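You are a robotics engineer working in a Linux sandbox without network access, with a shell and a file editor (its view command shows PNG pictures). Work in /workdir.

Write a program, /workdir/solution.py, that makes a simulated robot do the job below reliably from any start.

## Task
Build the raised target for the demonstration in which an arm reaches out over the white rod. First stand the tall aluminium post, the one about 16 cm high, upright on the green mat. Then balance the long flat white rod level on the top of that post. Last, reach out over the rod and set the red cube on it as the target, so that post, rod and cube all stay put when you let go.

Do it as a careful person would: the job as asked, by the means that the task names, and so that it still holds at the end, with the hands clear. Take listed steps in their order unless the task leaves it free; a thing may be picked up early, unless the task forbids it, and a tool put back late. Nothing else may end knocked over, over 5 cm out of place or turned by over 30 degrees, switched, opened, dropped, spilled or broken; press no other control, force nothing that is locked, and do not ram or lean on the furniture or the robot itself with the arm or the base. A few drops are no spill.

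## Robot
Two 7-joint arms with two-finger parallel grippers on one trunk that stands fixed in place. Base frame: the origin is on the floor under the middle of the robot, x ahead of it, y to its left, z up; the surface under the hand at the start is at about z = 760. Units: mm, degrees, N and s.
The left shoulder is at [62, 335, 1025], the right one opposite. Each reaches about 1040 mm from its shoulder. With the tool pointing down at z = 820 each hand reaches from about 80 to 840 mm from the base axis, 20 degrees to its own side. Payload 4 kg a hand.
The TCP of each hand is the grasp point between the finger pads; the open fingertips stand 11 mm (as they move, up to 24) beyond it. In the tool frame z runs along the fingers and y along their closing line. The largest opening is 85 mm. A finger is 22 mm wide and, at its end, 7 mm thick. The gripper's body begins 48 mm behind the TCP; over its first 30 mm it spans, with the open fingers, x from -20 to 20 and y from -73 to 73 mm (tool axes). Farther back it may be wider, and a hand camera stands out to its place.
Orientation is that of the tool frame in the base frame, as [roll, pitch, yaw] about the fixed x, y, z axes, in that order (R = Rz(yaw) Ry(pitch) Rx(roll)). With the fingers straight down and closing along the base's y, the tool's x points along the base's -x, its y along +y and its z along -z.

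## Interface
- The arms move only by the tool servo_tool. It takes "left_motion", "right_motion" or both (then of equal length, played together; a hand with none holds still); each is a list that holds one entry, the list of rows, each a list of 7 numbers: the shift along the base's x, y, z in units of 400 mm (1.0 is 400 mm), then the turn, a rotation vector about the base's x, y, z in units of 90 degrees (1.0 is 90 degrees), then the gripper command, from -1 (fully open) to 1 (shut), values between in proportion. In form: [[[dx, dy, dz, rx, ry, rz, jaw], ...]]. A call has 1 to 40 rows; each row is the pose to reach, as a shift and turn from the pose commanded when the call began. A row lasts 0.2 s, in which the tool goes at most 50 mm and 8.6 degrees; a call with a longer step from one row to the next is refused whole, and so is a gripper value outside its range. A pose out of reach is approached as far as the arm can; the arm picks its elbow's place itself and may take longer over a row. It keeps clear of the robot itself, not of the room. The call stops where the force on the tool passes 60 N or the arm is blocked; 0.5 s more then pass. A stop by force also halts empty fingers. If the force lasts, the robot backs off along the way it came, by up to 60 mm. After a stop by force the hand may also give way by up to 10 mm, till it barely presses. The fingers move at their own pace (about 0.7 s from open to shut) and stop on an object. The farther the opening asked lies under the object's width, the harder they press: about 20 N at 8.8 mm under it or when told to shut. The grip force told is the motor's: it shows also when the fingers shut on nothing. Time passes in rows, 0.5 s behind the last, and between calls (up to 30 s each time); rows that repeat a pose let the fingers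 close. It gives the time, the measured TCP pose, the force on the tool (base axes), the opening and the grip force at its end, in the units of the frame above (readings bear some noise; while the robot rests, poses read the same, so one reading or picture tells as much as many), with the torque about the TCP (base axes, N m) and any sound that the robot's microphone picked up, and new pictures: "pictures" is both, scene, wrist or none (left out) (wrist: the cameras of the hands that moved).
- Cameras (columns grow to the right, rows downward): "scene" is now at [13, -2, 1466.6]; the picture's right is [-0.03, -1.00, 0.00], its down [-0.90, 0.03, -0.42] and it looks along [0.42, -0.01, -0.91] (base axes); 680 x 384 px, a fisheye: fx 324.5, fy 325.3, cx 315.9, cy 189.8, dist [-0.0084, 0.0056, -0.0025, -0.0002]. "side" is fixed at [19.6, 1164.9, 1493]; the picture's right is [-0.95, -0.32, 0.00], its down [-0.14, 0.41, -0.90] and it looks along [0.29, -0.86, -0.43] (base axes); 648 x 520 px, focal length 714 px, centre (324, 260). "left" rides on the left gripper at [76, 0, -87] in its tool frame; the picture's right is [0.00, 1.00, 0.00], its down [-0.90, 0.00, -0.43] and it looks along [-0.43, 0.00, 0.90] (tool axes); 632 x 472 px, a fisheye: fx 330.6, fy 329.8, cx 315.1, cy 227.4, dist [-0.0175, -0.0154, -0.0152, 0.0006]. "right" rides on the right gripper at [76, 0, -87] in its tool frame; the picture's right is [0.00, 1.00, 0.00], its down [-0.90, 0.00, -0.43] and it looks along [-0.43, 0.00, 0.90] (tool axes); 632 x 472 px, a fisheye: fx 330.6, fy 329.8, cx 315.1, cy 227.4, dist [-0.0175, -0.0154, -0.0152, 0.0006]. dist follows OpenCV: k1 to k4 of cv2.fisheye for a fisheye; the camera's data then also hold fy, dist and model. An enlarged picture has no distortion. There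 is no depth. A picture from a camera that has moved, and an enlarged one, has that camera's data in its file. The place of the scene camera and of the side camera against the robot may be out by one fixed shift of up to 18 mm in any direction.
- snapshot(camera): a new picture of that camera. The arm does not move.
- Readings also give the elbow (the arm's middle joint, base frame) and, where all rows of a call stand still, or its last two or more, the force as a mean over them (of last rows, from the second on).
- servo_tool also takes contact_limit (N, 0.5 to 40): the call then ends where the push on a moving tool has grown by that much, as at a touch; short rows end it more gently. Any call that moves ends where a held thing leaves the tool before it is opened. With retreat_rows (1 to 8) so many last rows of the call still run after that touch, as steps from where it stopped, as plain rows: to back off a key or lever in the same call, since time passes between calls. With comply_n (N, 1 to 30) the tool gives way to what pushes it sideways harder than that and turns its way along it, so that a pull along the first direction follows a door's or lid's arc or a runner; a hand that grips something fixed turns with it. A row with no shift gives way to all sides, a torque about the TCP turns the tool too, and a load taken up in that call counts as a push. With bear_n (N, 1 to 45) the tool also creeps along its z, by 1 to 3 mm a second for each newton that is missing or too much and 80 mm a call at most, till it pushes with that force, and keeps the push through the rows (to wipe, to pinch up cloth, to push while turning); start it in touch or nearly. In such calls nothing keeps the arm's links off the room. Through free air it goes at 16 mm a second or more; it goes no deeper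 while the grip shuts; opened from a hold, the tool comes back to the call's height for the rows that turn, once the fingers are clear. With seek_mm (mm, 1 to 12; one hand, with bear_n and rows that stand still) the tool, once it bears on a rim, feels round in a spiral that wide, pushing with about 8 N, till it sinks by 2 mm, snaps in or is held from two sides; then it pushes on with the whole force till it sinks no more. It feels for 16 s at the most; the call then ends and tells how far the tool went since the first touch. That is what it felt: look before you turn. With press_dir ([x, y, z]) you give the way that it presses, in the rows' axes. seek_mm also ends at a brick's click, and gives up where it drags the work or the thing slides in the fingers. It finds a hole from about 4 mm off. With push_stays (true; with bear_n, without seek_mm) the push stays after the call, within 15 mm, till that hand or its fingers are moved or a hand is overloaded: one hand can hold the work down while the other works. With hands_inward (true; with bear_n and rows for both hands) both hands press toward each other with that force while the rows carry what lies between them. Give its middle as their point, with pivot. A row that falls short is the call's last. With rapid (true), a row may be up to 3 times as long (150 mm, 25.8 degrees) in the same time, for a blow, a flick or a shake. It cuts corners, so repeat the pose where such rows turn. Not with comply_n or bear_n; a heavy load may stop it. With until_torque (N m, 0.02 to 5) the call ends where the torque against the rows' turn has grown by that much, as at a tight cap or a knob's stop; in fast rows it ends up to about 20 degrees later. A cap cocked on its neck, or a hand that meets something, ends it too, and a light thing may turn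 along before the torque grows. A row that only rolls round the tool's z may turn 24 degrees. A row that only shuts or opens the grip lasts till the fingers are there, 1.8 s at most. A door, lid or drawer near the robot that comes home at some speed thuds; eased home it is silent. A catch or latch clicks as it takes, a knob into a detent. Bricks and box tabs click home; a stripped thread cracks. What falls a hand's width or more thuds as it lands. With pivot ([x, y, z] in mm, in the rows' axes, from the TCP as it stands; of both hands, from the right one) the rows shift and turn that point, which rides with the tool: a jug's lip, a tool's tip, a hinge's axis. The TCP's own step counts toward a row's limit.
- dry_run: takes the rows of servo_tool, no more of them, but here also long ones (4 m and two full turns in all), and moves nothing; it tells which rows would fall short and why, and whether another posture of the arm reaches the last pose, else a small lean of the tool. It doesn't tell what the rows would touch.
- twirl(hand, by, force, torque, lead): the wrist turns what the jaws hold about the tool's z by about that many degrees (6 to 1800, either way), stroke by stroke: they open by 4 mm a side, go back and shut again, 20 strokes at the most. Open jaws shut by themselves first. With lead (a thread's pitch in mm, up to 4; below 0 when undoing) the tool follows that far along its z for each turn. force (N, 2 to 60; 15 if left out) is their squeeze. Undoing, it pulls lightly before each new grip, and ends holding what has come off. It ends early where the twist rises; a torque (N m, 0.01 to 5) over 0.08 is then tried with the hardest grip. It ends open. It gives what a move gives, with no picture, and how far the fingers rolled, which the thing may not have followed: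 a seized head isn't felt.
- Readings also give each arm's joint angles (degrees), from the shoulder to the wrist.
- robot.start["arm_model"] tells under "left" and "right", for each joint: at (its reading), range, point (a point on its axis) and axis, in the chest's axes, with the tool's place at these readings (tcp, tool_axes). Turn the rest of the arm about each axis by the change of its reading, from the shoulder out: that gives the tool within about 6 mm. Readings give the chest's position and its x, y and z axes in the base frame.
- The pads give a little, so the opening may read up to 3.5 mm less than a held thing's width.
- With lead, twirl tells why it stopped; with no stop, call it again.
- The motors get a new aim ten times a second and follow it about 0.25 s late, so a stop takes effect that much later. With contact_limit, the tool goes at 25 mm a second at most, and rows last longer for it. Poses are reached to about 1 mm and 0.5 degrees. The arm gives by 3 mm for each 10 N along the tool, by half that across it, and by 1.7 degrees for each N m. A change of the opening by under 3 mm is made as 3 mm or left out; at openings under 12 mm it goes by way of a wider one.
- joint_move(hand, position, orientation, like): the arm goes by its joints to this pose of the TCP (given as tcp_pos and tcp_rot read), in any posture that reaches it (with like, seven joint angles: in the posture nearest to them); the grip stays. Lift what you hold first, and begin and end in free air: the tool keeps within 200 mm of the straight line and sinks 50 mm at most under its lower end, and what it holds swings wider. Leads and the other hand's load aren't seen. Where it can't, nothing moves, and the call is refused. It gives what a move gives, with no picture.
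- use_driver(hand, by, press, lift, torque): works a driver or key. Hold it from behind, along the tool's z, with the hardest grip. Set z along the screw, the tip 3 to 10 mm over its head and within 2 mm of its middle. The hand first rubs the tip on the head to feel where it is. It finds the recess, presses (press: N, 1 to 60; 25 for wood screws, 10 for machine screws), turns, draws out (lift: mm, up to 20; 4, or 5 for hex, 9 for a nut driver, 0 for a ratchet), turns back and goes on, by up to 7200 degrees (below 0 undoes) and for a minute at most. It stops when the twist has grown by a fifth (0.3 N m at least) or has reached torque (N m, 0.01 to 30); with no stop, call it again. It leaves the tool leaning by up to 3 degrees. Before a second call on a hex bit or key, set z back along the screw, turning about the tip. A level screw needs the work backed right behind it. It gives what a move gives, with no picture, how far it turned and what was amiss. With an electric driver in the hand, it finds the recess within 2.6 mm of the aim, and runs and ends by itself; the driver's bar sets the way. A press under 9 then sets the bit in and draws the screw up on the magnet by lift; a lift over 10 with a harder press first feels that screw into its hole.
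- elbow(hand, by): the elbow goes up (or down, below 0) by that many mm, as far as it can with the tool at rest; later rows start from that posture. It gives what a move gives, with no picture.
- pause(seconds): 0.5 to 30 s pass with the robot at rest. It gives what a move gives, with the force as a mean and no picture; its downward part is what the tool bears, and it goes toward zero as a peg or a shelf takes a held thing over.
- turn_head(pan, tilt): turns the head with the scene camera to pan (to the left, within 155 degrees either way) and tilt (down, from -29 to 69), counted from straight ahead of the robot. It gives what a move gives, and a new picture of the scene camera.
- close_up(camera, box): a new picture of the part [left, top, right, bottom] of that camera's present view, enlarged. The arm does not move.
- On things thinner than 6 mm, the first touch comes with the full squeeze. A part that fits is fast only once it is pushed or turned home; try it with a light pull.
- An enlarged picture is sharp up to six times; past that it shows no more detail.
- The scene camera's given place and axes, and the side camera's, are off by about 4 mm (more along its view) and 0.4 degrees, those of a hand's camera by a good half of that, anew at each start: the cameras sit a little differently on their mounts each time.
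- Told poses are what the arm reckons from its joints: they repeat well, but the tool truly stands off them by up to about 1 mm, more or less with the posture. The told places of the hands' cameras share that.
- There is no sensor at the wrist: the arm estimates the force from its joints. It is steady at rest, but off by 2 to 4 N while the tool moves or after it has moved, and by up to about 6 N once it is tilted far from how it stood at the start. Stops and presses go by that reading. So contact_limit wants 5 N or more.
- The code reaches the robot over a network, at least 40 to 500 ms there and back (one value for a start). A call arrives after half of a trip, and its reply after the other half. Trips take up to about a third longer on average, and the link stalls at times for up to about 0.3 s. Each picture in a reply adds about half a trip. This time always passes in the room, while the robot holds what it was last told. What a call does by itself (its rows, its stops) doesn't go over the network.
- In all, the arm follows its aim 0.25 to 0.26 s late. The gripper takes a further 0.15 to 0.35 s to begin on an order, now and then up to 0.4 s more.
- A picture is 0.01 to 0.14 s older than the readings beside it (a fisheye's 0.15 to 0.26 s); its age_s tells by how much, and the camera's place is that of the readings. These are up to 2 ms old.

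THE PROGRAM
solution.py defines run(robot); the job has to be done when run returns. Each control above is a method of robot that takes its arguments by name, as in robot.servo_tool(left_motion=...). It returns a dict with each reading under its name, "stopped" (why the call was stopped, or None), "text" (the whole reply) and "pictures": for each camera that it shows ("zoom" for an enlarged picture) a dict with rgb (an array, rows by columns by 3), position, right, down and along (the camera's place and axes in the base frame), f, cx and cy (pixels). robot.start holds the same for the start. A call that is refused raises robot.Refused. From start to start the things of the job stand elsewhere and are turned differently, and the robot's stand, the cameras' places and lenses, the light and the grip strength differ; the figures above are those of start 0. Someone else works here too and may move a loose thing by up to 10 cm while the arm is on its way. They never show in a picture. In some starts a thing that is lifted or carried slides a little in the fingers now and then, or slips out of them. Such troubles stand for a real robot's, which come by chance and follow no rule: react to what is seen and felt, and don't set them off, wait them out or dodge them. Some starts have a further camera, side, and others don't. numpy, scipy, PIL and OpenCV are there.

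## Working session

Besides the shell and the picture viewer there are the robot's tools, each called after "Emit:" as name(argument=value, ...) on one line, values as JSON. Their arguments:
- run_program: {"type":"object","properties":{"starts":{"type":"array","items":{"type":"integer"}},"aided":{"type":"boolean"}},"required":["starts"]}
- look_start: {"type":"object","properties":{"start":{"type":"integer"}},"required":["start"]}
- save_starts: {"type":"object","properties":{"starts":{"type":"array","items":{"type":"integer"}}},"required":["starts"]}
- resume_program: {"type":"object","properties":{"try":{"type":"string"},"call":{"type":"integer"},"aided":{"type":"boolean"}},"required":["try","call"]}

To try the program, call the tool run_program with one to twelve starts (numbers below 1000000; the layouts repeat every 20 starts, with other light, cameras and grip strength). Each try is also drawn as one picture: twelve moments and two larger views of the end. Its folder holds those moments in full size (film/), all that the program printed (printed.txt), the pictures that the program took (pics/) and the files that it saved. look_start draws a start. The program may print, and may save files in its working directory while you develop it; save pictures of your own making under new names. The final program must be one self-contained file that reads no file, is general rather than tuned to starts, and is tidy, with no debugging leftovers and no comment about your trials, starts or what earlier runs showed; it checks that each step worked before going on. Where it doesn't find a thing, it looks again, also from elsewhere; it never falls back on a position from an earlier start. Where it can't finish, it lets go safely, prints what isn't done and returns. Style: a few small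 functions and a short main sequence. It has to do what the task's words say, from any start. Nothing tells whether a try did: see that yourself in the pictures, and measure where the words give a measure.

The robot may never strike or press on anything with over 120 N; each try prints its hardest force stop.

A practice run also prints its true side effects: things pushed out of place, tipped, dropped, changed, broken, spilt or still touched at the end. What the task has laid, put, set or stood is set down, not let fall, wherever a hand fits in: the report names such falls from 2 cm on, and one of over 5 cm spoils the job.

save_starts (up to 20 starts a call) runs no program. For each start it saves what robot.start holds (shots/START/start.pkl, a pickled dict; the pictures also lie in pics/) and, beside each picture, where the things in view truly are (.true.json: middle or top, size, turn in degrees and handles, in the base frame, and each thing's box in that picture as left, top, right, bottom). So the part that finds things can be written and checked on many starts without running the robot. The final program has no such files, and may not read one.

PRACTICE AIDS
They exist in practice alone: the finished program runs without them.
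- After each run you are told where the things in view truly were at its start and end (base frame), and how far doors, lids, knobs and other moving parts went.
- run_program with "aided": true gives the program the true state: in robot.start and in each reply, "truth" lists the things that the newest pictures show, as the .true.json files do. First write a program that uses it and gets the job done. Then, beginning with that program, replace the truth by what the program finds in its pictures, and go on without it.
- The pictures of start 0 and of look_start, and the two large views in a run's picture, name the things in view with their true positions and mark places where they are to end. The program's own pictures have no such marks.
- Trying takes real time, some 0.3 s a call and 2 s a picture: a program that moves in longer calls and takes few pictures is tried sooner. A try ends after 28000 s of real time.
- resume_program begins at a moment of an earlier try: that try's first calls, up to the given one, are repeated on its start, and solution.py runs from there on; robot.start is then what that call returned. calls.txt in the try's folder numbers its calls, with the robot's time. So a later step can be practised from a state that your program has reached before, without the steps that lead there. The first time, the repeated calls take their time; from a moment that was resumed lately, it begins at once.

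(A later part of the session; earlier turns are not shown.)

Emit:
run_program(starts=[1,2,3,4,7,10], aided=true)

```text
start 1: the program ran to its end; ended at 212 s after 133 calls; force stops 0; side effects: none; picture: runs/004_start1/film.png
truly, at the start (base frame, mm): aluminium profile post middle [800.0, -184.0, 840.0], turned 87.0 degrees; green grid mat middle [736.0, 110.0, 761.0], turned -90.0 degrees; white rod middle [259.0, -6.0, 764.0], turned -79.0 degrees; aluminium post top top [800.0, -184.0, 920.0], turned 85.0 degrees; red cube middle [671.0, -74.0, 775.0], turned 65.0 degrees; grey ball stand middle [699.0, 117.0, 794.0], turned -90.0 degrees; paper letter x middle [598.0, 337.0, 762.0], turned -90.0 degrees; esc key middle [507.0, -349.0, 793.0], slid to -0.0 (shut 0.0, open 3.0); grave key middle [487.0, -359.0, 791.0], slid to -0.0 (shut 0.0, open 3.0); media web key middle [535.0, -340.0, 793.0], slid to -0.0 (shut 0.0, open 1.0); tab key middle [472.0, -372.0, 790.0], slid to -0.0 (shut 0.0, open 3.0); one key middle [496.0, -376.0, 791.0], slid to -0.0 (shut 0.0, open 3.0); caps key middle [456.0, -382.0, 788.0], slid to -0.0 (shut 0.0, open 3.0); media mail key middle [543.0, -357.0, 793.0], slid to -0.0 (shut 0.0, open 1.0); shift key middle [442.0, -395.0, 787.0], slid to -0.0 (shut 0.0, open 3.0); letter q key middle [483.0, -393.0, 790.0], slid to -0.0 (shut 0.0, open 3.0)
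truly, at the end (base frame, mm): aluminium profile post middle [594.0, 202.0, 843.0], turned 90.0 degrees; green grid mat middle [736.0, 110.0, 761.0], turned -90.0 degrees; white rod middle [594.0, 203.0, 927.0], turned -120.0 degrees; aluminium post top top [594.0, 202.0, 923.0], turned 88.0 degrees; red cube middle [593.0, 202.0, 946.0], turned -30.0 degrees; space key middle [479.0, -512.0, 785.0], slid to -0.0 (shut 0.0, open 3.0); right alt key middle [514.0, -582.0, 785.0], slid to -0.0 (shut 0.0, open 3.0); letter m key middle [507.0, -525.0, 787.0], slid to -0.0 (shut 0.0, open 3.0); letter n key middle [498.0, -508.0, 787.0], slid to -0.0 (shut 0.0, open 3.0); comma key middle [515.0, -542.0, 787.0], slid to -0.0 (shut 0.0, open 3.0); letter b key middle [490.0, -491.0, 787.0], slid to -0.0 (shut 0.0, open 3.0); dot key middle [524.0, -559.0, 787.0], slid to -0.0 (shut 0.0, open 3.0); letter v key middle [481.0, -474.0, 787.0], slid to -0.0 (shut 0.0, open 3.0); menu key middle [525.0, -603.0, 785.0], slid to -0.0 (shut 0.0, open 3.0); slash key middle [532.0, -576.0, 787.0], slid to -0.0 (shut 0.0, open 3.0); letter c key middle [473.0, -457.0, 787.0], slid to -0.0 (shut 0.0, open 3.0)
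truly, parts that move: esc key slides from 0 (shut) to 3 (open) mm: -0 at the start, -0 to -0 on the way, -0 at the end; grave key slides from 0 (shut) to 3 (open) mm: -0 at the start, -0 to -0 on the way, -0 at the end; media web key slides from 0 (shut) to 1 (open) mm: -0 at the start, -0 to -0 on the way, -0 at the end; tab key slides from 0 (shut) to 3 (open) mm: -0 at the start, -0 to -0 on the way, -0 at the end; one key slides from 0 (shut) to 3 (open) mm: -0 at the start, -0 to -0 on the way, -0 at the end; caps key slides from 0 (shut) to 3 (open) mm: -0 at the start, -0 to -0 on the way, -0 at the end; media mail key slides from 0 (shut) to 1 (open) mm: -0 at the start, -0 to -0 on the way, -0 at the end; shift key slides from 0 (shut) to 3 (open) mm: -0 at the start, -0 to -0 on the way, -0 at the end
67. -72. 797. -25.  15.] [ 596.  206.  962. -120.   15.]
 177.1 left move [ 625.6  -52.9 1040.   -25.    15. ] err [-0.3  0.7  0.3  0.1  0.1] w 68.3 g 0.0 F [0.7, 1.9, -2.8] q [ 28  45 -19  45  18  78 -17] e 1326 
 178.7 left move [641.7 -60.3 903.3 -25.   15. ] err [ 0.4  0.1 -0.5 -0.3  0. ] w 68.3 g 0.0 F [-1.0, 1.4, -1.0] q [ 28  51 -17  57  19  59 -19] e 1290 
 179.9 left move [654.6 -66.3 850.2 -25.   15. ] err [-0.3 -0.9  0.  -0.3 -0.1] w 68.3 g 0.0 F [2.4, 1.1, -0.7] q [ 28  56 -16  56  20  55 -20] e 1261 
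 182.9 left move [667.5 -72.4 797.  -25.   15. ] err [-0.7  0.5 -0.1  0.2 -0.1] w 68.3 g 0.0 F [1.6, -0.3, -2.1] q [ 29  62 -15  55  20  51 -20] e 1227 
 185.3 left grip [667.3 -71.7 797.3 -24.8  15.1] err [0. 0. 0. 0. 0.] w 29.9 g 26.9 F [1.2, 0.0, -1.9] q [ 28  62 -16  55  21  51 -21] e 1227 
 188.6 left move [ 667.5  -72.4 1002.   -25.    15. ] err [ 0.1 -0.7  0.8  0.3 -0.1] w 29.9 g 26.9 F [1.1, 0.2, 0.1] q [ 30  54 -17  31  18  81 -14] e 1272 
   truth cube_lifted cube [672. -75. 981.  65.   1.]
 193.4 left move [ 595.9  206.4 1002.  -120.    15. ] err [-0.   0.8 -0.3 -0.2  0.4] w 29.9 g 27.3 F [1.1, 0.5, -1.1] q [-15  48 -49  58  18  89  96] e 1313 
 194.4 left move [ 595.9  206.4  982.  -120.    15. ] err [ 0.2  0.  -0.4 -0.2 -0.3] w 29.9 g 26.8 F [0.2, 0.9, -1.5] q [-15  48 -48  61  19  85  96] e 1310 
   truth cube_held cube [594. 202. 960. -30.   1.]
 198.7 left feel [ 595.9  206.4  954.  -120.    15. ] err [-0.2 -0.3 14.4  0.3  0.1] w 29.9 g 26.8 F [-0.7, 0.2, -1.2] q [-16  49 -49  63  20  83  95] e 1306 stopped in row 17 (left hand): the force on the tool changed by as much as was asked; the commanded pose now lies on the row's lin
   truth cube_down cube [593. 202. 946. -30.   0.]
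 200.7 left grip [ 595.7  206.1  968.4 -119.6   15.1] err [0. 0. 0. 0. 0.] w 52.0 g 0.0 F [-0.5, 0.1, -2.1] q [-16  49 -49  63  20  83  95] e 1306 
 202.7 left move [ 607.3  226.5 1055.3 -119.6   15.1] err [-0.1  0.   0.1  0.   0. ] w 52.0 g 0.0 F [1.3, 1.0, -0.7] q [-14  47 -49  47  19  99  98] e 1314 
 203.7 left move [ 610.4  232.1 1080.  -119.6   15.1] err [ 0.   0.2 -0.6  0.  -0.4] w 52.0 g 0.1 F [0.2, 1.0, -0.9] q [-12  48 -48  40  19 104  98] e 1313 
 209.3 left move [ 380.  580. 1080.    0.    0.] err [ 0.1  0.   0.1 -0.   0.2] w 52.0 g 0.1 F [-0.4, 1.4, -2.0] q [-55  14 -22  84   5  82  33] e 1433 
 211.1 left joint [ 380.  580. 1080.    0.    0.] err [ 0.2  0.1 -0.2 -0.1 -0.2] w 52.0 g 0.0 F [0.4, 0.9, -1.4] q [-40  13  -2  85   0  82  38] e 1434

start 2: the program ran to its end; ended at 161 s after 95 calls; force stops 0; side effects: none; picture: runs/004_start2/film.png
truly, at the start (base frame, mm): aluminium profile post middle [607.0, -179.0, 840.0], turned 157.0 degrees; green grid mat middle [736.0, 160.0, 761.0], turned -90.0 degrees; white rod middle [361.0, 151.0, 764.0], turned 59.0 degrees; aluminium post top top [607.0, -179.0, 920.0], turned 155.0 degrees; red cube middle [666.0, -19.0, 775.0], turned -1.0 degrees; esc key middle [507.0, -299.0, 793.0], slid to -0.0 (shut 0.0, open 3.0); grave key middle [487.0, -309.0, 791.0], slid to -0.0 (shut 0.0, open 3.0); tab key middle [472.0, -322.0, 790.0], slid to -0.0 (shut 0.0, open 3.0); media web key middle [535.0, -290.0, 793.0], slid to -0.0 (shut 0.0, open 1.0); caps key middle [456.0, -332.0, 788.0], slid to -0.0 (shut 0.0, open 3.0); one key middle [496.0, -326.0, 791.0], slid to -0.0 (shut 0.0, open 3.0); shift key middle [442.0, -345.0, 787.0], slid to -0.0 (shut 0.0, open 3.0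); media mail key middle [543.0, -307.0, 793.0], slid to -0.0 (shut 0.0, open 1.0); letter q key middle [483.0, -343.0, 790.0], slid to -0.0 (shut 0.0, open 3.0); ctrl key middle [421.0, -347.0, 785.0], slid to -0.0 (shut 0.0, open 3.0); function one key middle [524.0, -333.0, 793.0], slid to -0.0 (shut 0.0, open 3.0)
truly, at the end (base frame, mm): aluminium profile post middle [574.0, 250.0, 843.0], turned 165.0 degrees; green grid mat middle [736.0, 160.0, 761.0], turned -90.0 degrees; white rod middle [575.0, 249.0, 927.0], turned 61.0 degrees; aluminium post top top [574.0, 250.0, 923.0], turned 163.0 degrees; red cube middle [573.0, 250.0, 940.0], turned 61.0 degrees; right alt key middle [514.0, -532.0, 785.0], slid to -0.0 (shut 0.0, open 3.0); menu key middle [525.0, -553.0, 785.0], slid to -0.0 (shut 0.0, open 3.0); space key middle [479.0, -462.0, 785.0], slid to -0.0 (shut 0.0, open 3.0); right ctrl key middle [537.0, -577.0, 785.0], slid to -0.0 (shut 0.0, open 3.0); dot key middle [524.0, -509.0, 787.0], slid to -0.0 (shut 0.0, open 3.0); comma key middle [515.0, -492.0, 787.0], slid to -0.0 (shut 0.0, open 3.0); slash key middle [532.0, -526.0, 787.0], slid to -0.0 (shut 0.0, open 3.0); letter m key middle [507.0, -475.0, 787.0], slid to -0.0 (shut 0.0, open 3.0); right shift key middle [548.0, -557.0, 787.0], slid to -0.0 (shut 0.0, open 3.0); letter n key middle [498.0, -458.0, 787.0], slid to -0.0 (shut 0.0, open 3.0); left key middle [550.0, -603.0, 785.0], slid to -0.0 (shut 0.0, open 3.0)
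truly, parts that move: esc key slides from 0 (shut) to 3 (open) mm: -0 at the start, -0 to -0 on the way, -0 at the end; grave key slides from 0 (shut) to 3 (open) mm: -0 at the start, -0 to -0 on the way, -0 at the end; tab key slides from 0 (shut) to 3 (open) mm: -0 at the start, -0 to -0 on the way, -0 at the end; media web key slides from 0 (shut) to 1 (open) mm: -0 at the start, -0 to -0 on the way, -0 at the end; caps key slides from 0 (shut) to 3 (open) mm: -0 at the start, -0 to -0 on the way, -0 at the end; one key slides from 0 (shut) to 3 (open) mm: -0 at the start, -0 to -0 on the way, -0 at the end; shift key slides from 0 (shut) to 3 (open) mm: -0 at the start, -0 to -0 on the way, -0 at the end; media mail key slides from 0 (shut) to 1 (open) mm: -0 at the start, -0 to -0 on the way, -0 at the end
e 74 right [659. -19. 797.  -1.  30.] [570. 243. 962.  61.  30.]
 121.4 right move [ 566.7  -17.3 1040.    -1.    30. ] err [-0.6 -0.2 -0.3  0.  -0.3] w 68.3 g 0.1 F [-1.7, -1.3, 0.4] q [ 28  26 -21  83  37  56 -63] e 1403 
 123.3 right move [603.5 -17.9 892.5  -1.   30. ] err [ 0.2 -0.5 -0.   0.   0.1] w 68.3 g 0.0 F [-0.8, 0.6, 0.8] q [ 32  38 -12  91  48  36 -76] e 1356 
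 124.7 right move [631.  -18.4 844.9  -1.   30. ] err [0.1 0.1 0.1 0.  0.1] w 68.3 g 0.0 F [0.0, 0.4, 0.7] q [ 31  45 -10  89  51  32 -79] e 1325 
 128.0 right move [658.5 -18.9 797.3  -1.   30. ] err [ 0.8 -0.1  0.3 -0.   0.1] w 68.0 g 0.0 F [-1.2, 0.8, -0.7] q [ 31  51  -7  85  53  29 -79] e 1289 
 130.6 right grip [659.  -19.  797.8  -1.   30.1] err [0. 0. 0. 0. 0.] w 29.9 g 32.0 F [-1.1, 0.8, -0.5] q [ 31  51  -7  85  53  29 -79] e 1289 
 133.9 right move [ 658.5  -18.9 1002.3   -1.    30. ] err [-0.3 -0.1  0.2  0.   0.1] w 29.9 g 32.0 F [-0.7, -0.2, 0.2] q [ 24  37 -20  72  39  54 -58] e 1362 
   truth cube_lifted cube [665. -19. 979.  -1.   0.]
 137.9 right move [ 570.4  243.4 1002.3   61.    30. ] err [-0.5  0.2 -1.1  0.   0. ] w 29.9 g 31.9 F [0.3, -0.3, -0.3] q [ 29  54 -47  50  37  58  -2] e 1279 
 139.0 right move [570.4 243.4 982.3  61.   30. ] err [ 0.9 -0.3  0.1  0.   0. ] w 29.9 g 32.2 F [0.9, -0.5, 0.0] q [ 28  54 -46  52  38  55  -3] e 1275 
   truth cube_held cube [574. 249. 960.  61.   0.]
 144.8 right feel [570.4 243.4 954.3  61.   30. ] err [ 0.1  0.4  9.1 -0.   0.1] w 29.9 g 32.1 F [-0.5, -1.3, 0.8] q [ 28  55 -45  55  38  52  -4] e 1271 stopped in row 23 (right hand): the force on the tool changed by as much as was asked; the commanded pose now lies on the row's li
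   truth cube_down cube [573. 250. 940.  61.   0.]
 147.0 right grip [570.6 243.8 963.4  61.   30.1] err [0. 0. 0. 0. 0.] w 52.0 g 0.1 F [-0.3, -1.1, 0.0] q [ 28  55 -45  55  38  52  -4] e 1271 
 149.1 right move [ 548.7  204.3 1041.3   61.    30.1] err [-0.7 -0.3 -0.4  0.   0.1] w 52.0 g 0.0 F [0.8, 0.1, -1.0] q [ 24  46 -48  59  34  57  -3] e 1321 
 150.8 right move [ 538.4  186.8 1080.    61.    30.2] err [0.4 0.2 0.1 0.  0. ] w 52.0 g 0.1 F [0.2, -0.7, -0.4] q [ 22  42 -49  58  32  61  -2] e 1338 
 156.9 right move [ 380. -580. 1080.    0.    0.] err [-0.4  0.1 -0.2  0.  -0.2] w 52.0 g 0.0 F [-0.9, 1.4, 0.9] q [-60  15 -30  85   8  82  30] e 1431 
 159.2 right joint [ 380. -580. 1080.    0.    0.] err [ 0.1 -0.6  0.1 -0.  -0.2] w 52.0 g 0.2 F [0.8, 0.5, -1.7] q [-40  13  -2  85   0  82  38] e 1434

start 3: the program ran to its end; ended at 185 s after 101 calls; force stops 0; side effects: none; picture: runs/004_start3/film.png
truly, at the start (base frame, mm): aluminium profile post middle [1000.0, -65.0, 840.0], turned -87.0 degrees; green grid mat middle [736.0, 160.0, 761.0], turned -90.0 degrees; white rod middle [311.0, 196.0, 764.0], turned -81.0 degrees; aluminium post top top [1000.0, -65.0, 920.0], turned -89.0 degrees; red cube middle [691.0, -180.0, 775.0], turned 126.0 degrees; esc key middle [507.0, -299.0, 793.0], slid to -0.0 (shut 0.0, open 3.0); grave key middle [487.0, -309.0, 791.0], slid to -0.0 (shut 0.0, open 3.0); tab key middle [472.0, -322.0, 790.0], slid to -0.0 (shut 0.0, open 3.0); media web key middle [535.0, -290.0, 793.0], slid to -0.0 (shut 0.0, open 1.0); caps key middle [456.0, -332.0, 788.0], slid to -0.0 (shut 0.0, open 3.0); one key middle [496.0, -326.0, 791.0], slid to -0.0 (shut 0.0, open 3.0); shift key middle [442.0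, -345.0, 787.0], slid to -0.0 (shut 0.0, open 3.0); ctrl key middle [422.0, -347.0, 785.0], slid to -0.0 (shut 0.0, open 3.0); letter q key middle [483.0, -343.0, 790.0], slid to -0.0 (shut 0.0, open 3.0); media mail key middle [544.0, -307.0, 793.0], slid to -0.0 (shut 0.0, open 1.0); function one key middle [524.0, -333.0, 793.0], slid to -0.0 (shut 0.0, open 3.0)
truly, at the end (base frame, mm): aluminium profile post middle [576.0, 234.0, 843.0], turned -59.0 degrees; green grid mat middle [736.0, 160.0, 761.0], turned -90.0 degrees; white rod middle [576.0, 235.0, 927.0], turned -90.0 degrees; aluminium post top top [576.0, 234.0, 923.0], turned -61.0 degrees; red cube middle [576.0, 234.0, 940.0], turned 90.0 degrees; right alt key middle [514.0, -532.0, 785.0], slid to -0.0 (shut 0.0, open 3.0); menu key middle [525.0, -553.0, 785.0], slid to -0.0 (shut 0.0, open 3.0); space key middle [479.0, -462.0, 785.0], slid to -0.0 (shut 0.0, open 3.0); right ctrl key middle [537.0, -576.0, 785.0], slid to -0.0 (shut 0.0, open 3.0); dot key middle [524.0, -509.0, 787.0], slid to -0.0 (shut 0.0, open 3.0); comma key middle [515.0, -492.0, 787.0], slid to -0.0 (shut 0.0, open 3.0); slash key middle [532.0, -525.0, 787.0], slid to -0.0 (shut 0.0, open 3.0); letter m key middle [507.0, -475.0, 787.0], slid to -0.0 (shut 0.0, open 3.0); right shift key middle [548.0, -557.0, 787.0], slid to -0.0 (shut 0.0, open 3.0); letter n key middle [498.0, -458.0, 787.0], slid to -0.0 (shut 0.0, open 3.0); left key middle [550.0, -603.0, 785.0], slid to -0.0 (shut 0.0, open 3.0)
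truly, parts that move: esc key slides from 0 (shut) to 3 (open) mm: -0 at the start, -0 to -0 on the way, -0 at the end; grave key slides from 0 (shut) to 3 (open) mm: -0 at the start, -0 to -0 on the way, -0 at the end; tab key slides from 0 (shut) to 3 (open) mm: -0 at the start, -0 to -0 on the way, -0 at the end; media web key slides from 0 (shut) to 1 (open) mm: -0 at the start, -0 to -0 on the way, -0 at the end; caps key slides from 0 (shut) to 3 (open) mm: -0 at the start, -0 to -0 on the way, -0 at the end; one key slides from 0 (shut) to 3 (open) mm: -0 at the start, -0 to -0 on the way, -0 at the end; shift key slides from 0 (shut) to 3 (open) mm: -0 at the start, -0 to -0 on the way, -0 at the end; ctrl key slides from 0 (shut) to 3 (open) mm: -0 at the start, -0 to -0 on the way, -0 at the end
 g 0.1 F [-0.9, 0.7, -0.7] q [ 20  40 -27  60  11  53  13] e 1347 
 147.9 left move [ 654.3 -129.4  892.5  -54.    30. ] err [0.4 0.3 0.1 0.3 0. ] w 68.0 g 0.0 F [0.1, 0.1, 0.1] q [ 23  52 -23  65  13  37  12] e 1286 
 149.9 left move [ 670.4 -151.7  844.9  -54.    30. ] err [ 0.1  0.4 -0.1 -0.2  0. ] w 68.0 g 0.0 F [0.7, 1.3, 0.4] q [ 25  59 -22  60  14  35  13] e 1246 
 154.3 left ELBOW 0 [ 686.5 -173.8  797.5  -54.2   30. ] err [0. 0. 0. 0. 0.] w 68.0 g 0.1 F [1.1, 0.9, 0.5] q [ 29  65 -15  54   5  34  18] e 1205 
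 154.3 left move [ 686.6 -173.9  797.3  -54.    30. ] err [-0.1  0.1  0.2 -0.2  0. ] w 68.0 g 0.1 F [1.1, 0.9, 0.5] q [ 29  65 -15  54   5  34  18] e 1205 
 157.3 left grip [ 686.5 -173.8  797.5  -54.2   30. ] err [0. 0. 0. 0. 0.] w 30.0 g 31.7 F [0.9, 1.0, 0.6] q [ 29  65 -15  54   5  34  18] e 1205 
 160.8 left move [ 686.6 -173.9 1002.3  -54.    30. ] err [-0.4 -0.5 -0.3  0.1  0. ] w 30.0 g 31.9 F [1.6, -0.6, -1.8] q [ 31  55 -15  35   4  62  16] e 1266 
   truth cube_lifted cube [ 691. -181.  980.  126.    0.]
 166.0 left move [ 576.   241.5 1002.3  -90.    30. ] err [ 0.2 -0.1  0.4  0.3  0.1] w 30.0 g 31.4 F [1.1, 0.6, -0.7] q [-30  39 -42  77  -6  70  87] e 1356 
 167.1 left move [576.  241.5 982.3 -90.   30. ] err [-0.4  0.1 -0.4 -0.2  0.1] w 30.0 g 31.6 F [-0.3, 1.5, 0.7] q [-30  40 -42  79  -5  67  89] e 1349 
   truth cube_held cube [576. 234. 960.  90.   0.]
 172.2 left feel [576.  241.5 954.3 -90.   30. ] err [ 0.6 -0.1  8.5 -0.2 -0.1] w 30.0 g 31.9 F [-0.7, 1.8, 1.3] q [-30  41 -41  81  -5  64  89] e 1344 stopped in row 22 (left hand): the force on the tool changed by as much as was asked; the commanded pose now lies on the row's lin
   truth cube_down cube [576. 234. 940.  90.   0.]
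 174.3 left grip [576.5 241.3 962.8 -90.2  29.9] err [0. 0. 0. 0. 0.] w 52.0 g 0.1 F [-0.6, 1.5, 0.5] q [-30  41 -41  81  -5  64  89] e 1344 
 176.3 left move [ 576.6  286.2 1040.8  -90.2   29.9] err [-0.3  0.7 -0.2  0.   0. ] w 52.0 g 0.0 F [0.1, 1.0, -0.2] q [-34  38 -42  71  -6  79  90] e 1359 
 177.6 left move [ 576.3  306.5 1080.   -90.1   29.9] err [-0.4 -0.3 -0.4  0.   0. ] w 52.0 g 0.1 F [0.3, 1.3, 0.4] q [-35  37 -42  64  -6  86  90] e 1363 
 182.0 left move [ 380.  580. 1080.    0.    0.] err [ 0.1  0.1  0.5 -0.   0.2] w 52.0 g 0.1 F [-0.6, 0.7, -0.2] q [-50  14 -16  85   4  82  35] e 1434 
 183.6 left joint [ 380.  580. 1080.    0.    0.] err [-0.2  0.2 -0.2 -0.   0.2] w 52.0 g 0.1 F [0.5, 0.7, -1.1] q [-40  13  -2  85   0  82  38] e 1435

start 4: the program ran to its end; ended at 192 s after 96 calls; force stops 0; side effects: none; picture: runs/004_start4/film.png
truly, at the start (base frame, mm): aluminium profile post middle [666.0, -275.0, 840.0], turned -62.0 degrees; green grid mat middle [736.0, 60.0, 761.0], turned -90.0 degrees; white rod middle [439.0, -152.0, 764.0], turned -3.0 degrees; aluminium post top top [666.0, -275.0, 920.0], turned -64.0 degrees; red cube middle [579.0, -240.0, 775.0], turned -87.0 degrees; grey ball stand middle [699.0, 67.0, 794.0], turned -90.0 degrees; grave key middle [487.0, -409.0, 791.0], slid to -0.0 (shut 0.0, open 3.0); esc key middle [507.0, -399.0, 793.0], slid to -0.0 (shut 0.0, open 3.0); tab key middle [472.0, -422.0, 790.0], slid to -0.0 (shut 0.0, open 3.0); caps key middle [456.0, -432.0, 788.0], slid to -0.0 (shut 0.0, open 3.0); ctrl key middle [421.0, -447.0, 785.0], slid to -0.0 (shut 0.0, open 3.0); media web key middle [535.0, -390.0, 793.0], slid to -0.0 (shut 0.0, open 1.0); shift key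 middle [442.0, -445.0, 787.0], slid to -0.0 (shut 0.0, open 3.0); one key middle [496.0, -426.0, 791.0], slid to -0.0 (shut 0.0, open 3.0); letter q key middle [483.0, -443.0, 790.0], slid to -0.0 (shut 0.0, open 3.0); media mail key middle [543.0, -407.0, 793.0], slid to -0.0 (shut 0.0, open 1.0)
truly, at the end (base frame, mm): aluminium profile post middle [562.0, 145.0, 843.0], turned -30.0 degrees; green grid mat middle [736.0, 60.0, 761.0], turned -90.0 degrees; white rod middle [563.0, 145.0, 927.0], turned -90.0 degrees; aluminium post top top [562.0, 145.0, 923.0], turned -32.0 degrees; red cube middle [562.0, 145.0, 940.0], turned 0.0 degrees; space key middle [479.0, -562.0, 785.0], slid to -0.0 (shut 0.0, open 3.0); alt key middle [444.0, -492.0, 785.0], slid to -0.0 (shut 0.0, open 3.0); letter v key middle [481.0, -524.0, 787.0], slid to -0.0 (shut 0.0, open 3.0); letter b key middle [490.0, -541.0, 787.0], slid to -0.0 (shut 0.0, open 3.0); letter c key middle [473.0, -507.0, 787.0], slid to -0.0 (shut 0.0, open 3.0); letter n key middle [498.0, -558.0, 787.0], slid to -0.0 (shut 0.0, open 3.0); letter x key middle [464.0, -490.0, 787.0], slid to -0.0 (shut 0.0, open 3.0); fn key middle [433.0, -471.0, 785.0], slid to -0.0 (shut 0.0, open 3.0); letter m key middle [507.0, -575.0, 787.0], slid to -0.0 (shut 0.0, open 3.0); letter z key middle [455.0, -473.0, 787.0], slid to -0.0 (shut 0.0, open 3.0); letter g key middle [502.0, -524.0, 788.0], slid to -0.0 (shut 0.0, open 3.0)
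truly, parts that move: grave key slides from 0 (shut) to 3 (open) mm: -0 at the start, -0 to -0 on the way, -0 at the end; esc key slides from 0 (shut) to 3 (open) mm: -0 at the start, -0 to -0 on the way, -0 at the end; tab key slides from 0 (shut) to 3 (open) mm: -0 at the start, -0 to -0 on the way, -0 at the end; caps key slides from 0 (shut) to 3 (open) mm: -0 at the start, -0 to -0 on the way, -0 at the end; ctrl key slides from 0 (shut) to 3 (open) mm: -0 at the start, -0 to -0 on the way, -0 at the end; media web key slides from 0 (shut) to 1 (open) mm: -0 at the start, -0 to -0 on the way, -0 at the end; shift key slides from 0 (shut) to 3 (open) mm: -0 at the start, -0 to -0 on the way, -0 at the end; one key slides from 0 (shut) to 3 (open) mm: -0 at the start, -0 to -0 on the way, -0 at the end
   30.] [562. 138. 962.  90.  30.]
 147.6 right move [ 479.8 -245.2 1040.     3.    30. ] err [-0.8  0.4 -0.4  0.  -0.1] w 68.3 g 0.2 F [1.4, -2.0, 1.1] q [-11   0 -27 116  11  35 -20] e 1446 
 149.6 right move [ 516.6 -243.3  892.5    3.    30. ] err [ 0.5 -0.  -0.  -0.1 -0.1] w 68.3 g 0.1 F [1.6, -0.6, 1.7] q [ 14  19   0 127  50   7 -60] e 1422 
 151.4 right move [ 544.  -241.8  844.9    3.    30. ] err [-0.5  0.5 -0.   0.1  0.1] w 68.3 g 0.1 F [-0.8, -0.3, 1.9] q [ 29  29  20 126  52  -6 -64] e 1391 
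 155.0 right move [ 571.5 -240.4  797.3    3.    30. ] err [ 0.2 -0.8 -0.1 -0.   0.2] w 68.0 g 0.1 F [0.0, 0.9, 1.1] q [ 31  39  26 123  47 -14 -61] e 1349 
 157.8 right grip [ 571.7 -241.   797.7    3.    30.2] err [0. 0. 0. 0. 0.] w 29.9 g 20.9 F [-0.1, 0.8, 1.2] q [ 31  39  26 123  47 -14 -61] e 1349 
 161.2 right move [ 571.5 -240.4 1002.3    3.    30. ] err [ 0.3 -0.4  0.5 -0.  -0.1] w 29.9 g 21.2 F [-0.3, -0.4, -2.4] q [-14  16 -33 107  30  33 -34] e 1429 
   truth cube_lifted cube [ 579. -240.  980.  -87.    0.]
 166.4 right move [ 562.   137.5 1002.3   90.    30. ] err [-0.1  0.3 -1.2  0.  -0.1] w 29.9 g 20.5 F [-0.3, -0.5, -1.3] q [  9  56 -64  58  31  64  35] e 1267 
 167.6 right move [562.  137.5 982.3  90.   30. ] err [-0.5 -0.2  0.2  0.  -0.2] w 29.9 g 20.5 F [-1.2, 0.5, -0.3] q [  8  56 -64  60  32  62  35] e 1262 
   truth cube_held cube [561. 145. 960.   0.   0.]
 173.6 right feel [562.  137.5 954.3  90.   30. ] err [0.5 0.2 8.8 0.  0.3] w 29.9 g 20.7 F [-1.6, 0.3, 0.9] q [  7  58 -64  63  33  59  35] e 1253 stopped in row 23 (right hand): the force on the tool changed by as much as was asked; the commanded pose now lies on the row's li
   truth cube_down cube [562. 145. 940.   0.   0.]
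 176.2 right grip [562.5 137.9 963.1  90.   30.3] err [0. 0. 0. 0. 0.] w 52.0 g 0.1 F [-1.5, 0.6, 0.1] q [  7  58 -64  63  33  59  35] e 1253 
 178.4 right move [ 562.5   92.5 1040.8   90.    30.3] err [ 0.3 -0.4 -0.  -0.1  0.1] w 52.0 g 0.1 F [-1.1, 1.2, -2.7] q [  2  52 -67  60  29  68  38] e 1288 
 180.1 right move [ 562.8   72.3 1080.    89.9   30.4] err [-0.6  0.3  0.2  0.   0. ] w 52.0 g 0.0 F [-2.3, -0.1, -2.3] q [  1  49 -68  56  27  73  39] e 1303 
 185.6 right move [ 380. -580. 1080.    0.    0.] err [ 0.5 -0.9 -0.6 -0.3 -0. ] w 52.0 g 0.0 F [1.9, 1.7, 0.1] q [-78  22 -59  84  19  85  19] e 1416 
 189.2 right joint [ 380. -580. 1080.    0.    0.] err [-0.3  0.7  0.4  0.1 -0.1] w 52.0 g 0.1 F [0.1, 0.9, -2.0] q [-39  13  -2  85   0  82  38] e 1435

start 7: the program crashed; ended at 113 s after 65 calls; force stops 0; side effects: none; picture: runs/004_start7/film.png
truly, at the start (base frame, mm): aluminium profile post middle [815.0, -242.0, 840.0], turned 133.0 degrees; green grid mat middle [843.0, 66.0, 761.0], turned 95.0 degrees; white rod middle [430.0, 90.0, 764.0], turned -81.0 degrees; aluminium post top top [815.0, -242.0, 920.0], turned 131.0 degrees; red cube middle [491.0, -245.0, 775.0], turned -24.0 degrees; esc key middle [507.0, -349.0, 793.0], slid to -0.0 (shut 0.0, open 3.0); grave key middle [487.0, -359.0, 791.0], slid to -0.0 (shut 0.0, open 3.0); tab key middle [472.0, -372.0, 790.0], slid to -0.0 (shut 0.0, open 3.0); media web key middle [535.0, -340.0, 793.0], slid to -0.0 (shut 0.0, open 1.0); caps key middle [456.0, -382.0, 788.0], slid to -0.0 (shut 0.0, open 3.0); one key middle [496.0, -376.0, 791.0], slid to -0.0 (shut 0.0, open 3.0); shift key middle [442.0, -395.0, 787.0], slid to -0.0 (shut 0.0, open 3.0); ctrl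 key middle [422.0, -397.0, 785.0], slid to -0.0 (shut 0.0, open 3.0); media mail key middle [544.0, -357.0, 793.0], slid to -0.0 (shut 0.0, open 1.0); letter q key middle [483.0, -393.0, 790.0], slid to -0.0 (shut 0.0, open 3.0); function one key middle [524.0, -383.0, 793.0], slid to -0.0 (shut 0.0, open 3.0)
truly, at the end (base frame, mm): aluminium profile post middle [695.0, 49.0, 843.0], turned 165.0 degrees; green grid mat middle [843.0, 66.0, 761.0], turned 95.0 degrees; white rod middle [430.0, 90.0, 764.0], turned -81.0 degrees; aluminium post top top [695.0, 49.0, 923.0], turned 163.0 degrees; red cube middle [491.0, -245.0, 775.0], turned -24.0 degrees; space key middle [479.0, -512.0, 785.0], slid to -0.0 (shut 0.0, open 3.0); right alt key middle [514.0, -582.0, 785.0], slid to -0.0 (shut 0.0, open 3.0); letter m key middle [507.0, -525.0, 787.0], slid to -0.0 (shut 0.0, open 3.0); letter n key middle [498.0, -508.0, 787.0], slid to -0.0 (shut 0.0, open 3.0); comma key middle [515.0, -542.0, 787.0], slid to -0.0 (shut 0.0, open 3.0); letter b key middle [490.0, -491.0, 787.0], slid to -0.0 (shut 0.0, open 3.0); dot key middle [524.0, -559.0, 787.0], slid to -0.0 (shut 0.0, open 3.0); letter v key middle [481.0, -474.0, 787.0], slid to -0.0 (shut 0.0, open 3.0); menu key middle [525.0, -603.0, 785.0], slid to -0.0 (shut 0.0, open 3.0); slash key middle [532.0, -575.0, 787.0], slid to -0.0 (shut 0.0, open 3.0); letter j key middle [519.0, -508.0, 788.0], slid to -0.0 (shut 0.0, open 3.0)
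truly, parts that move: esc key slides from 0 (shut) to 3 (open) mm: -0 at the start, -0 to -0 on the way, -0 at the end; grave key slides from 0 (shut) to 3 (open) mm: -0 at the start, -0 to -0 on the way, -0 at the end; tab key slides from 0 (shut) to 3 (open) mm: -0 at the start, -0 to -0 on the way, -0 at the end; media web key slides from 0 (shut) to 1 (open) mm: -0 at the start, -0 to -0 on the way, -0 at the end; caps key slides from 0 (shut) to 3 (open) mm: -0 at the start, -0 to -0 on the way, -0 at the end; one key slides from 0 (shut) to 3 (open) mm: -0 at the start, -0 to -0 on the way, -0 at the end; shift key slides from 0 (shut) to 3 (open) mm: -0 at the start, -0 to -0 on the way, -0 at the end; ctrl key slides from 0 (shut) to 3 (open) mm: -0 at the start, -0 to -0 on the way, -0 at the end
0.9 left joint [ 380.  580. 1080.    0.    0.] err [ 0.4  0.  -0.3 -0.2  0.2] w 64.8 g 0.0 F [0.8, -1.2, -0.1] q [-39  13  -1  85   0  82  38] e 1435 
   dry left [430.  90. 784. -81.   0.] left hand would fall short: row 10 (row 10: joint 4 at its end (1 is at the shoulder); short by 11.0 mm and 6.0 degrees; another posture of the arm reaches the last pose)
   dry left [430.  90. 784. -81.   0.] left hand would fall short: row 10 (row 10: joint 4 at its end (1 is at the shoulder); short by 11.0 mm and 6.0 degrees; another posture of the arm reaches the last pose)
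   dry left [430.  90. 784.  99.   0.] left hand would fall short: row 8 (row 8: joint 4 at its end (1 is at the shoulder); short by 11.0 mm and 0.0 degrees; another posture of the arm reaches the last pose)
   dry left [430.  90. 784.  99.   0.] left hand would fall short: row 8 (row 8: joint 4 at its end (1 is at the shoulder); short by 11.0 mm and 1.0 degrees; another posture of the arm reaches the last pose)
   dry right [430.  90. 784.  99.   0.] right hand would fall short: row 8, 9 (row 8: joint 4 at its end (1 is at the shoulder); short by 73.0 mm and 3.0 degrees; no clear posture reaches the last pose from here; it does with the tool turne
   dry right [430.  90. 784.  99.   0.] right hand would fall short: row 8, 9 (row 8: joint 4 at its end (1 is at the shoulder); short by 73.0 mm and 7.0 degrees; no clear posture reaches the last pose from here; it does with the tool turne
   dry right [430.  90. 784. -81.   0.] right hand would fall short: row 9, 10, 11 (row 9: joint 4 at its end (1 is at the shoulder); short by 6.0 mm and 3.0 degrees; no clear posture reaches the last pose from here; it does with the tool t
   dry right [430.  90. 784. -81.   0.] right hand would fall short: row 9, 10, 11 (row 9: joint 4 at its end (1 is at the shoulder); short by 7.0 mm and 3.0 degrees; no clear posture reaches the last pose from here; it does with the tool t
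Traceback (most recent call last):
  File "solution.py", line 308, in run
    ok = job.transfer(kind, target)
  File "solution.py", line 249, in transfer
    hand, g, p = self.plan(kind, target)
                 ~~~~~~~~~^^^^^^^^^^^^^^
  File "solution.py", line 243, in plan
    raise RuntimeError("no plan")
RuntimeError: no plan

start 10: the program ran to its end; ended at 282 s after 140 calls; force stops 0; side effects: none; picture: runs/004_start10/film.png
truly, at the start (base frame, mm): aluminium profile post middle [1008.0, -29.0, 840.0], turned -21.0 degrees; green grid mat middle [736.0, 160.0, 761.0], turned -90.0 degrees; white rod middle [369.0, 105.0, 764.0], turned 108.0 degrees; aluminium post top top [1008.0, -29.0, 920.0], turned -23.0 degrees; red cube middle [701.0, -201.0, 775.0], turned 129.0 degrees; esc key middle [507.0, -299.0, 793.0], slid to -0.0 (shut 0.0, open 3.0); grave key middle [487.0, -309.0, 791.0], slid to -0.0 (shut 0.0, open 3.0); tab key middle [472.0, -322.0, 790.0], slid to -0.0 (shut 0.0, open 3.0); media web key middle [535.0, -290.0, 793.0], slid to -0.0 (shut 0.0, open 1.0); caps key middle [456.0, -332.0, 788.0], slid to -0.0 (shut 0.0, open 3.0); one key middle [496.0, -326.0, 791.0], slid to -0.0 (shut 0.0, open 3.0); shift key middle [442.0, -345.0, 787.0], slid to -0.0 (shut 0.0, open 3.0); media mail key middle [544.0, -307.0, 793.0], slid to -0.0 (shut 0.0, open 1.0); letter q key middle [483.0, -343.0, 790.0], slid to -0.0 (shut 0.0, open 3.0); ctrl key middle [422.0, -347.0, 785.0], slid to -0.0 (shut 0.0, open 3.0); function one key middle [524.0, -333.0, 793.0], slid to -0.0 (shut 0.0, open 3.0)
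truly, at the end (base frame, mm): aluminium profile post middle [581.0, 252.0, 843.0], turned 29.0 degrees; green grid mat middle [736.0, 160.0, 761.0], turned -90.0 degrees; white rod middle [581.0, 252.0, 927.0], turned 90.0 degrees; aluminium post top top [581.0, 252.0, 923.0], turned 27.0 degrees; red cube middle [581.0, 252.0, 940.0], turned 89.0 degrees; right alt key middle [514.0, -532.0, 785.0], slid to -0.0 (shut 0.0, open 3.0); menu key middle [525.0, -553.0, 785.0], slid to -0.0 (shut 0.0, open 3.0); space key middle [479.0, -462.0, 785.0], slid to -0.0 (shut 0.0, open 3.0); right ctrl key middle [537.0, -576.0, 785.0], slid to -0.0 (shut 0.0, open 3.0); dot key middle [524.0, -509.0, 787.0], slid to -0.0 (shut 0.0, open 3.0); comma key middle [515.0, -492.0, 787.0], slid to -0.0 (shut 0.0, open 3.0); slash key middle [532.0, -525.0, 787.0], slid to -0.0 (shut 0.0, open 3.0); letter m key middle [507.0, -475.0, 787.0], slid to -0.0 (shut 0.0, open 3.0); right shift key middle [548.0, -557.0, 787.0], slid to -0.0 (shut 0.0, open 3.0); letter n key middle [498.0, -458.0, 787.0], slid to -0.0 (shut 0.0, open 3.0); left key middle [550.0, -603.0, 785.0], slid to -0.0 (shut 0.0, open 3.0)
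truly, parts that move: esc key slides from 0 (shut) to 3 (open) mm: -0 at the start, -0 to -0 on the way, -0 at the end; grave key slides from 0 (shut) to 3 (open) mm: -0 at the start, -0 to -0 on the way, -0 at the end; tab key slides from 0 (shut) to 3 (open) mm: -0 at the start, -0 to -0 on the way, -0 at the end; media web key slides from 0 (shut) to 1 (open) mm: -0 at the start, -0 to -0 on the way, -0 at the end; caps key slides from 0 (shut) to 3 (open) mm: -0 at the start, -0 to -0 on the way, -0 at the end; one key slides from 0 (shut) to 3 (open) mm: -0 at the start, -0 to -0 on the way, -0 at the end; shift key slides from 0 (shut) to 3 (open) mm: -0 at the start, -0 to -0 on the way, -0 at the end; media mail key slides from 0 (shut) to 1 (open) mm: -0 at the start, -0 to -0 on the way, -0 at the end
1.8] q [ 24  43 -26  56  14  55   7] e 1335 
 238.4 left move [ 661.7 -152.4  892.5  -51.    30. ] err [-0.1  0.7 -0.6  0.2 -0.1] w 68.0 g 0.0 F [-0.8, -1.0, 1.7] q [ 26  54 -22  60  16  39   6] e 1273 
 240.5 left move [ 679.  -173.8  844.9  -51.    30. ] err [ 0.6 -0.3  0.6 -0.4  0.1] w 68.4 g 0.1 F [0.0, -1.7, 2.0] q [ 28  61 -22  54  16  38   7] e 1231 
 245.6 left ELBOW 17 [ 695.5 -195.2  797.6  -50.9   30.1] err [0. 0. 0. 0. 0.] w 68.4 g 0.1 F [-2.4, -0.5, 3.8] q [ 30  68 -20  47  17  38   7] e 1183 
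 245.6 left move [ 696.3 -195.2  797.3  -51.    30. ] err [-0.8 -0.   0.3  0.1  0.1] w 68.4 g 0.1 F [-2.4, -0.5, 3.8] q [ 30  68 -20  47  17  38   7] e 1183 
 248.7 left grip [ 695.6 -195.2  797.6  -50.9   30.1] err [0. 0. 0. 0. 0.] w 30.0 g 20.4 F [-2.5, -1.0, 4.5] q [ 30  68 -20  47  17  38   7] e 1183 
 252.3 left move [ 696.3 -195.2 1002.3  -51.    30. ] err [ 0.5 -0.  -0.3  0.1 -0.3] w 30.0 g 20.9 F [-2.0, -2.9, -0.3] q [ 33  61 -21  24  14  67  10] e 1232 
   truth cube_lifted cube [ 701. -201.  979.  129.    1.]
 258.6 left move [ 581.   259.5 1002.3  -90.    30. ] err [-0.1 -0.1 -0.3  0.   0.4] w 30.0 g 20.6 F [0.3, -0.7, 2.4] q [-36  43 -51  75   2  71  84] e 1336 
 260.0 left move [581.  259.5 982.3 -90.   30. ] err [-0.2  0.5  0.3  0.  -0.1] w 30.0 g 20.6 F [-0.4, -2.3, 1.3] q [-36  44 -50  77   3  68  84] e 1332 
   truth cube_held cube [581. 253. 959.  90.   1.]
 265.5 left feel [581.  259.5 954.3 -90.   30. ] err [-0.1 -0.5  9.5  0.  -0.1] w 30.0 g 21.4 F [-0.3, -1.1, 1.8] q [-35  45 -50  79   3  66  85] e 1326 stopped in row 21 (left hand): the force on the tool changed by as much as was asked; the commanded pose now lies on the row's lin
   truth cube_down cube [581. 252. 941.  90.   1.]
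 268.1 left grip [581.  259.  963.9 -90.5  29.9] err [0. 0. 0. 0. 0.] w 52.1 g 0.1 F [-1.2, -1.6, 1.9] q [-35  45 -50  79   3  66  85] e 1325 
 270.5 left move [ 581.4  303.9 1041.9  -90.5   29.9] err [-0.2  0.  -0.2  0.2 -0.1] w 52.1 g 0.0 F [-0.2, -0.8, 1.5] q [-38  42 -51  68   2  81  86] e 1340 
 272.5 left move [ 581.3  322.9 1080.   -90.3   29.8] err [ 0.2  0.6 -0.3  0.   0. ] w 52.1 g 0.1 F [-0.4, -1.4, 3.3] q [-38  41 -51  61   1  88  86] e 1344 
 277.3 left move [ 380.  580. 1080.    0.    0.] err [-0.4  0.3  0.3  0.   0.2] w 52.1 g 0.1 F [0.6, -2.3, 1.1] q [-58  15 -26  85   6  82  32] e 1432 
 279.7 left joint [ 380.  580. 1080.    0.    0.] err [ 0.1  0.  -0.5 -0.1 -0.3] w 52.1 g 0.0 F [-0.7, -1.9, 2.1] q [-40  13  -3  85   1  82  37] e 1434
```

```bash
cd /workdir; for s in 1 2 3 4 7 10; do echo == $s; grep -E "PLAN|MOVED|truth|stopped|REFUSED" runs/004_start$s/printed.txt | grep -v "changed by as much" | sed -E 's/ +/ /g; s/\. / /g' | cut -c1-250 | grep -vE "_down|survey" ; done
```

```text
== 1
PLAN post 42 right [ 800 -184 896 -3 40.] [594 202 899 -0 40.]
 36.5 right move [ 800 -184 976 -3 40.] err [-0.2 0.8 0.5 0.1 -0.1] w 0.0 g 10.1 F [0.0, 0.4, 1.6] q [ 15 41 -2 73 28 31 -38] e 1341 stopped in row 5 (right hand): the held thing left the tool; the commanded pose is now the measured one
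 truth post_lost post [ 801 -187 841 87 2.]
PLAN post 42 right [ 802 -185 896 -3 40.] [594 202 899 -0 40.]
 truth post_lifted post [ 802 -185 921 87 0.]
 truth post_held post [594 202 864 90 1.]
PLAN rod 112 left [259 -6 784 -79 0.] [ 594 203 948 -120 0.]
 110.4 left move [258.6 -6.4 987.5 -78.9 -0 ] err [ 0.2 0.3 -9.8 -0.2 0.2] w 0.0 g 18.0 F [-1.6, 0.3, -2.1] q [ 26 21 -44 101 16 64 4] e 1420 stopped in row 12 (left hand): the held thing left the tool; the commanded pose is now the measured one
 truth rod_lost rod [267 -4 764 -78 180.]
PLAN rod 108 left [267 -4 784 -78 0.] [ 594 203 948 -120 0.]
 truth rod_lifted rod [267 -3 968 -78 180.]
 truth rod_beside rod [ 567 277 967 -120 180.]
 truth rod_held rod [ 594 204 946 -120 180.]
PLAN cube 70 left [667 -72 797 -25 15.] [ 596 206 962 -120 15.]
 truth cube_lifted cube [672 -75 981 65 1.]
 truth cube_held cube [594 202 960 -30 1.]
== 2
PLAN post 44 left [ 607 -179 896 -23 20.] [574 250 899 -15 20.]
 truth post_lifted post [ 607 -179 921 157 0.]
 truth post_held post [574 250 863 165 0.]
PLAN rod 89 left [361 151 784 59 0.] [574 250 948 60 0.]
 truth rod_lifted rod [362 151 968 59 0.]
 truth rod_beside rod [497 236 968 60 0.]
 truth rod_held rod [573 251 949 60 0.]
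PLAN cube 74 right [659 -19 797 -1 30.] [570 243 962 61 30.]
 truth cube_lifted cube [665 -19 979 -1 0.]
 truth cube_held cube [574 249 960 61 0.]
== 3
PLAN post 116 right [1000 -65 896 3 85.] [578 234 899 30 85.]
 truth post_lifted post [999 -64 923 -86 1.]
 truth post_held post [577 234 863 -59 1.]
PLAN rod 112 left [311 196 784 99 0.] [576 234 948 90 0.]
 truth rod_lifted rod [311 196 968 -81 0.]
 truth rod_beside rod [516 185 969 -90 0.]
 truth rod_held rod [576 234 948 -90 0.]
PLAN cube 87 left [ 687 -174 797 -54 30.] [576 242 962 -90 30.]
 truth cube_lifted cube [ 691 -181 980 126 0.]
 truth cube_held cube [576 234 960 90 0.]
== 4
PLAN post 54 left [ 666 -275 896 -62 40.] [562 146 899 -30 40.]
 truth post_lifted post [ 667 -275 921 -62 1.]
 truth post_held post [562 146 864 -30 1.]
PLAN rod 71 left [ 439 -152 784 -3 0.] [562 145 948 -90 0.]
 truth rod_lifted rod [ 439 -152 969 -3 0.]
 truth rod_beside rod [502 194 969 -90 0.]
 truth rod_held rod [563 145 949 -90 0.]
PLAN cube 66 right [ 572 -240 797 3 30.] [562 138 962 90 30.]
 truth cube_lifted cube [ 579 -240 980 -87 0.]
 truth cube_held cube [561 145 960 0 0.]
== 7
PLAN post 78 left [ 815 -242 896 -47 70.] [690 138 899 -30 70.]
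 truth post_lifted post [ 815 -242 920 133 0.]
 51.8 left move [690 138 976 -30 70.] err [-0.4 0 0.2 0 0.1] w 0.0 g 15.4 F [-2.3, 2.3, 1.1] q [ 21 37 19 119 35 -53 -25] e 1361 stopped in row 21 (left hand): the held thing left the tool; the commanded pose is now the measured one
 truth post_lost post [692 133 843 150 0.]
PLAN post 110 left [692 133 899 -30 20.] [694 50 899 -15 20.]
 truth post_lifted post [693 132 924 150 0.]
 truth post_held post [694 50 863 165 1.]
== 10
PLAN post 174 left [1008 -29 896 -21 85.] [582 254 899 30 85.]
 51.3 left move [1008 -29 976 -21 85.] err [ -6.4 1.7 -78.2 -0 -4.3] w 40.1 g 21.2 F [-2.0, -0.8, -1.4] q [ 19 83 -6 33 0 -16 6] e 1080 stopped in row 5 (left hand): the arm was blocked; the commanded pose is now the measured one
 truth post_lost post [997 -26 842 -22 5.]
PLAN post 182 left [991 -23 896 -22 70.] [582 254 899 30 70.]
 87.5 left move [991 -23 976 -22 70.] err [ -6.7 1.4 -78.1 -0.2 -4.4] w 40.1 g 20.6 F [-0.2, -1.9, 0.1] q [19 76 -6 32 2 6 3] e 1123 stopped in row 5 (left hand): the arm was blocked; the commanded pose is now the measured one
 truth post_lost post [980 -21 842 -22 4.]
PLAN post 171 left [974 -20 896 -22 85.] [582 254 899 30 85.]
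 truth post_lifted post [973 -20 921 -22 0.]
 truth post_held post [582 253 863 30 0.]
PLAN rod 51 left [369 105 784 -72 0.] [581 252 948 -90 0.]
 truth rod_lifted rod [369 105 969 108 0.]
 truth rod_beside rod [521 302 970 90 0.]
 truth rod_held rod [582 252 950 90 0.]
PLAN cube 64 left [ 696 -195 797 -51 30.] [581 260 962 -90 30.]
 truth cube_lifted cube [ 701 -201 979 129 1.]
 truth cube_held cube [581 253 959 90 1.]
```

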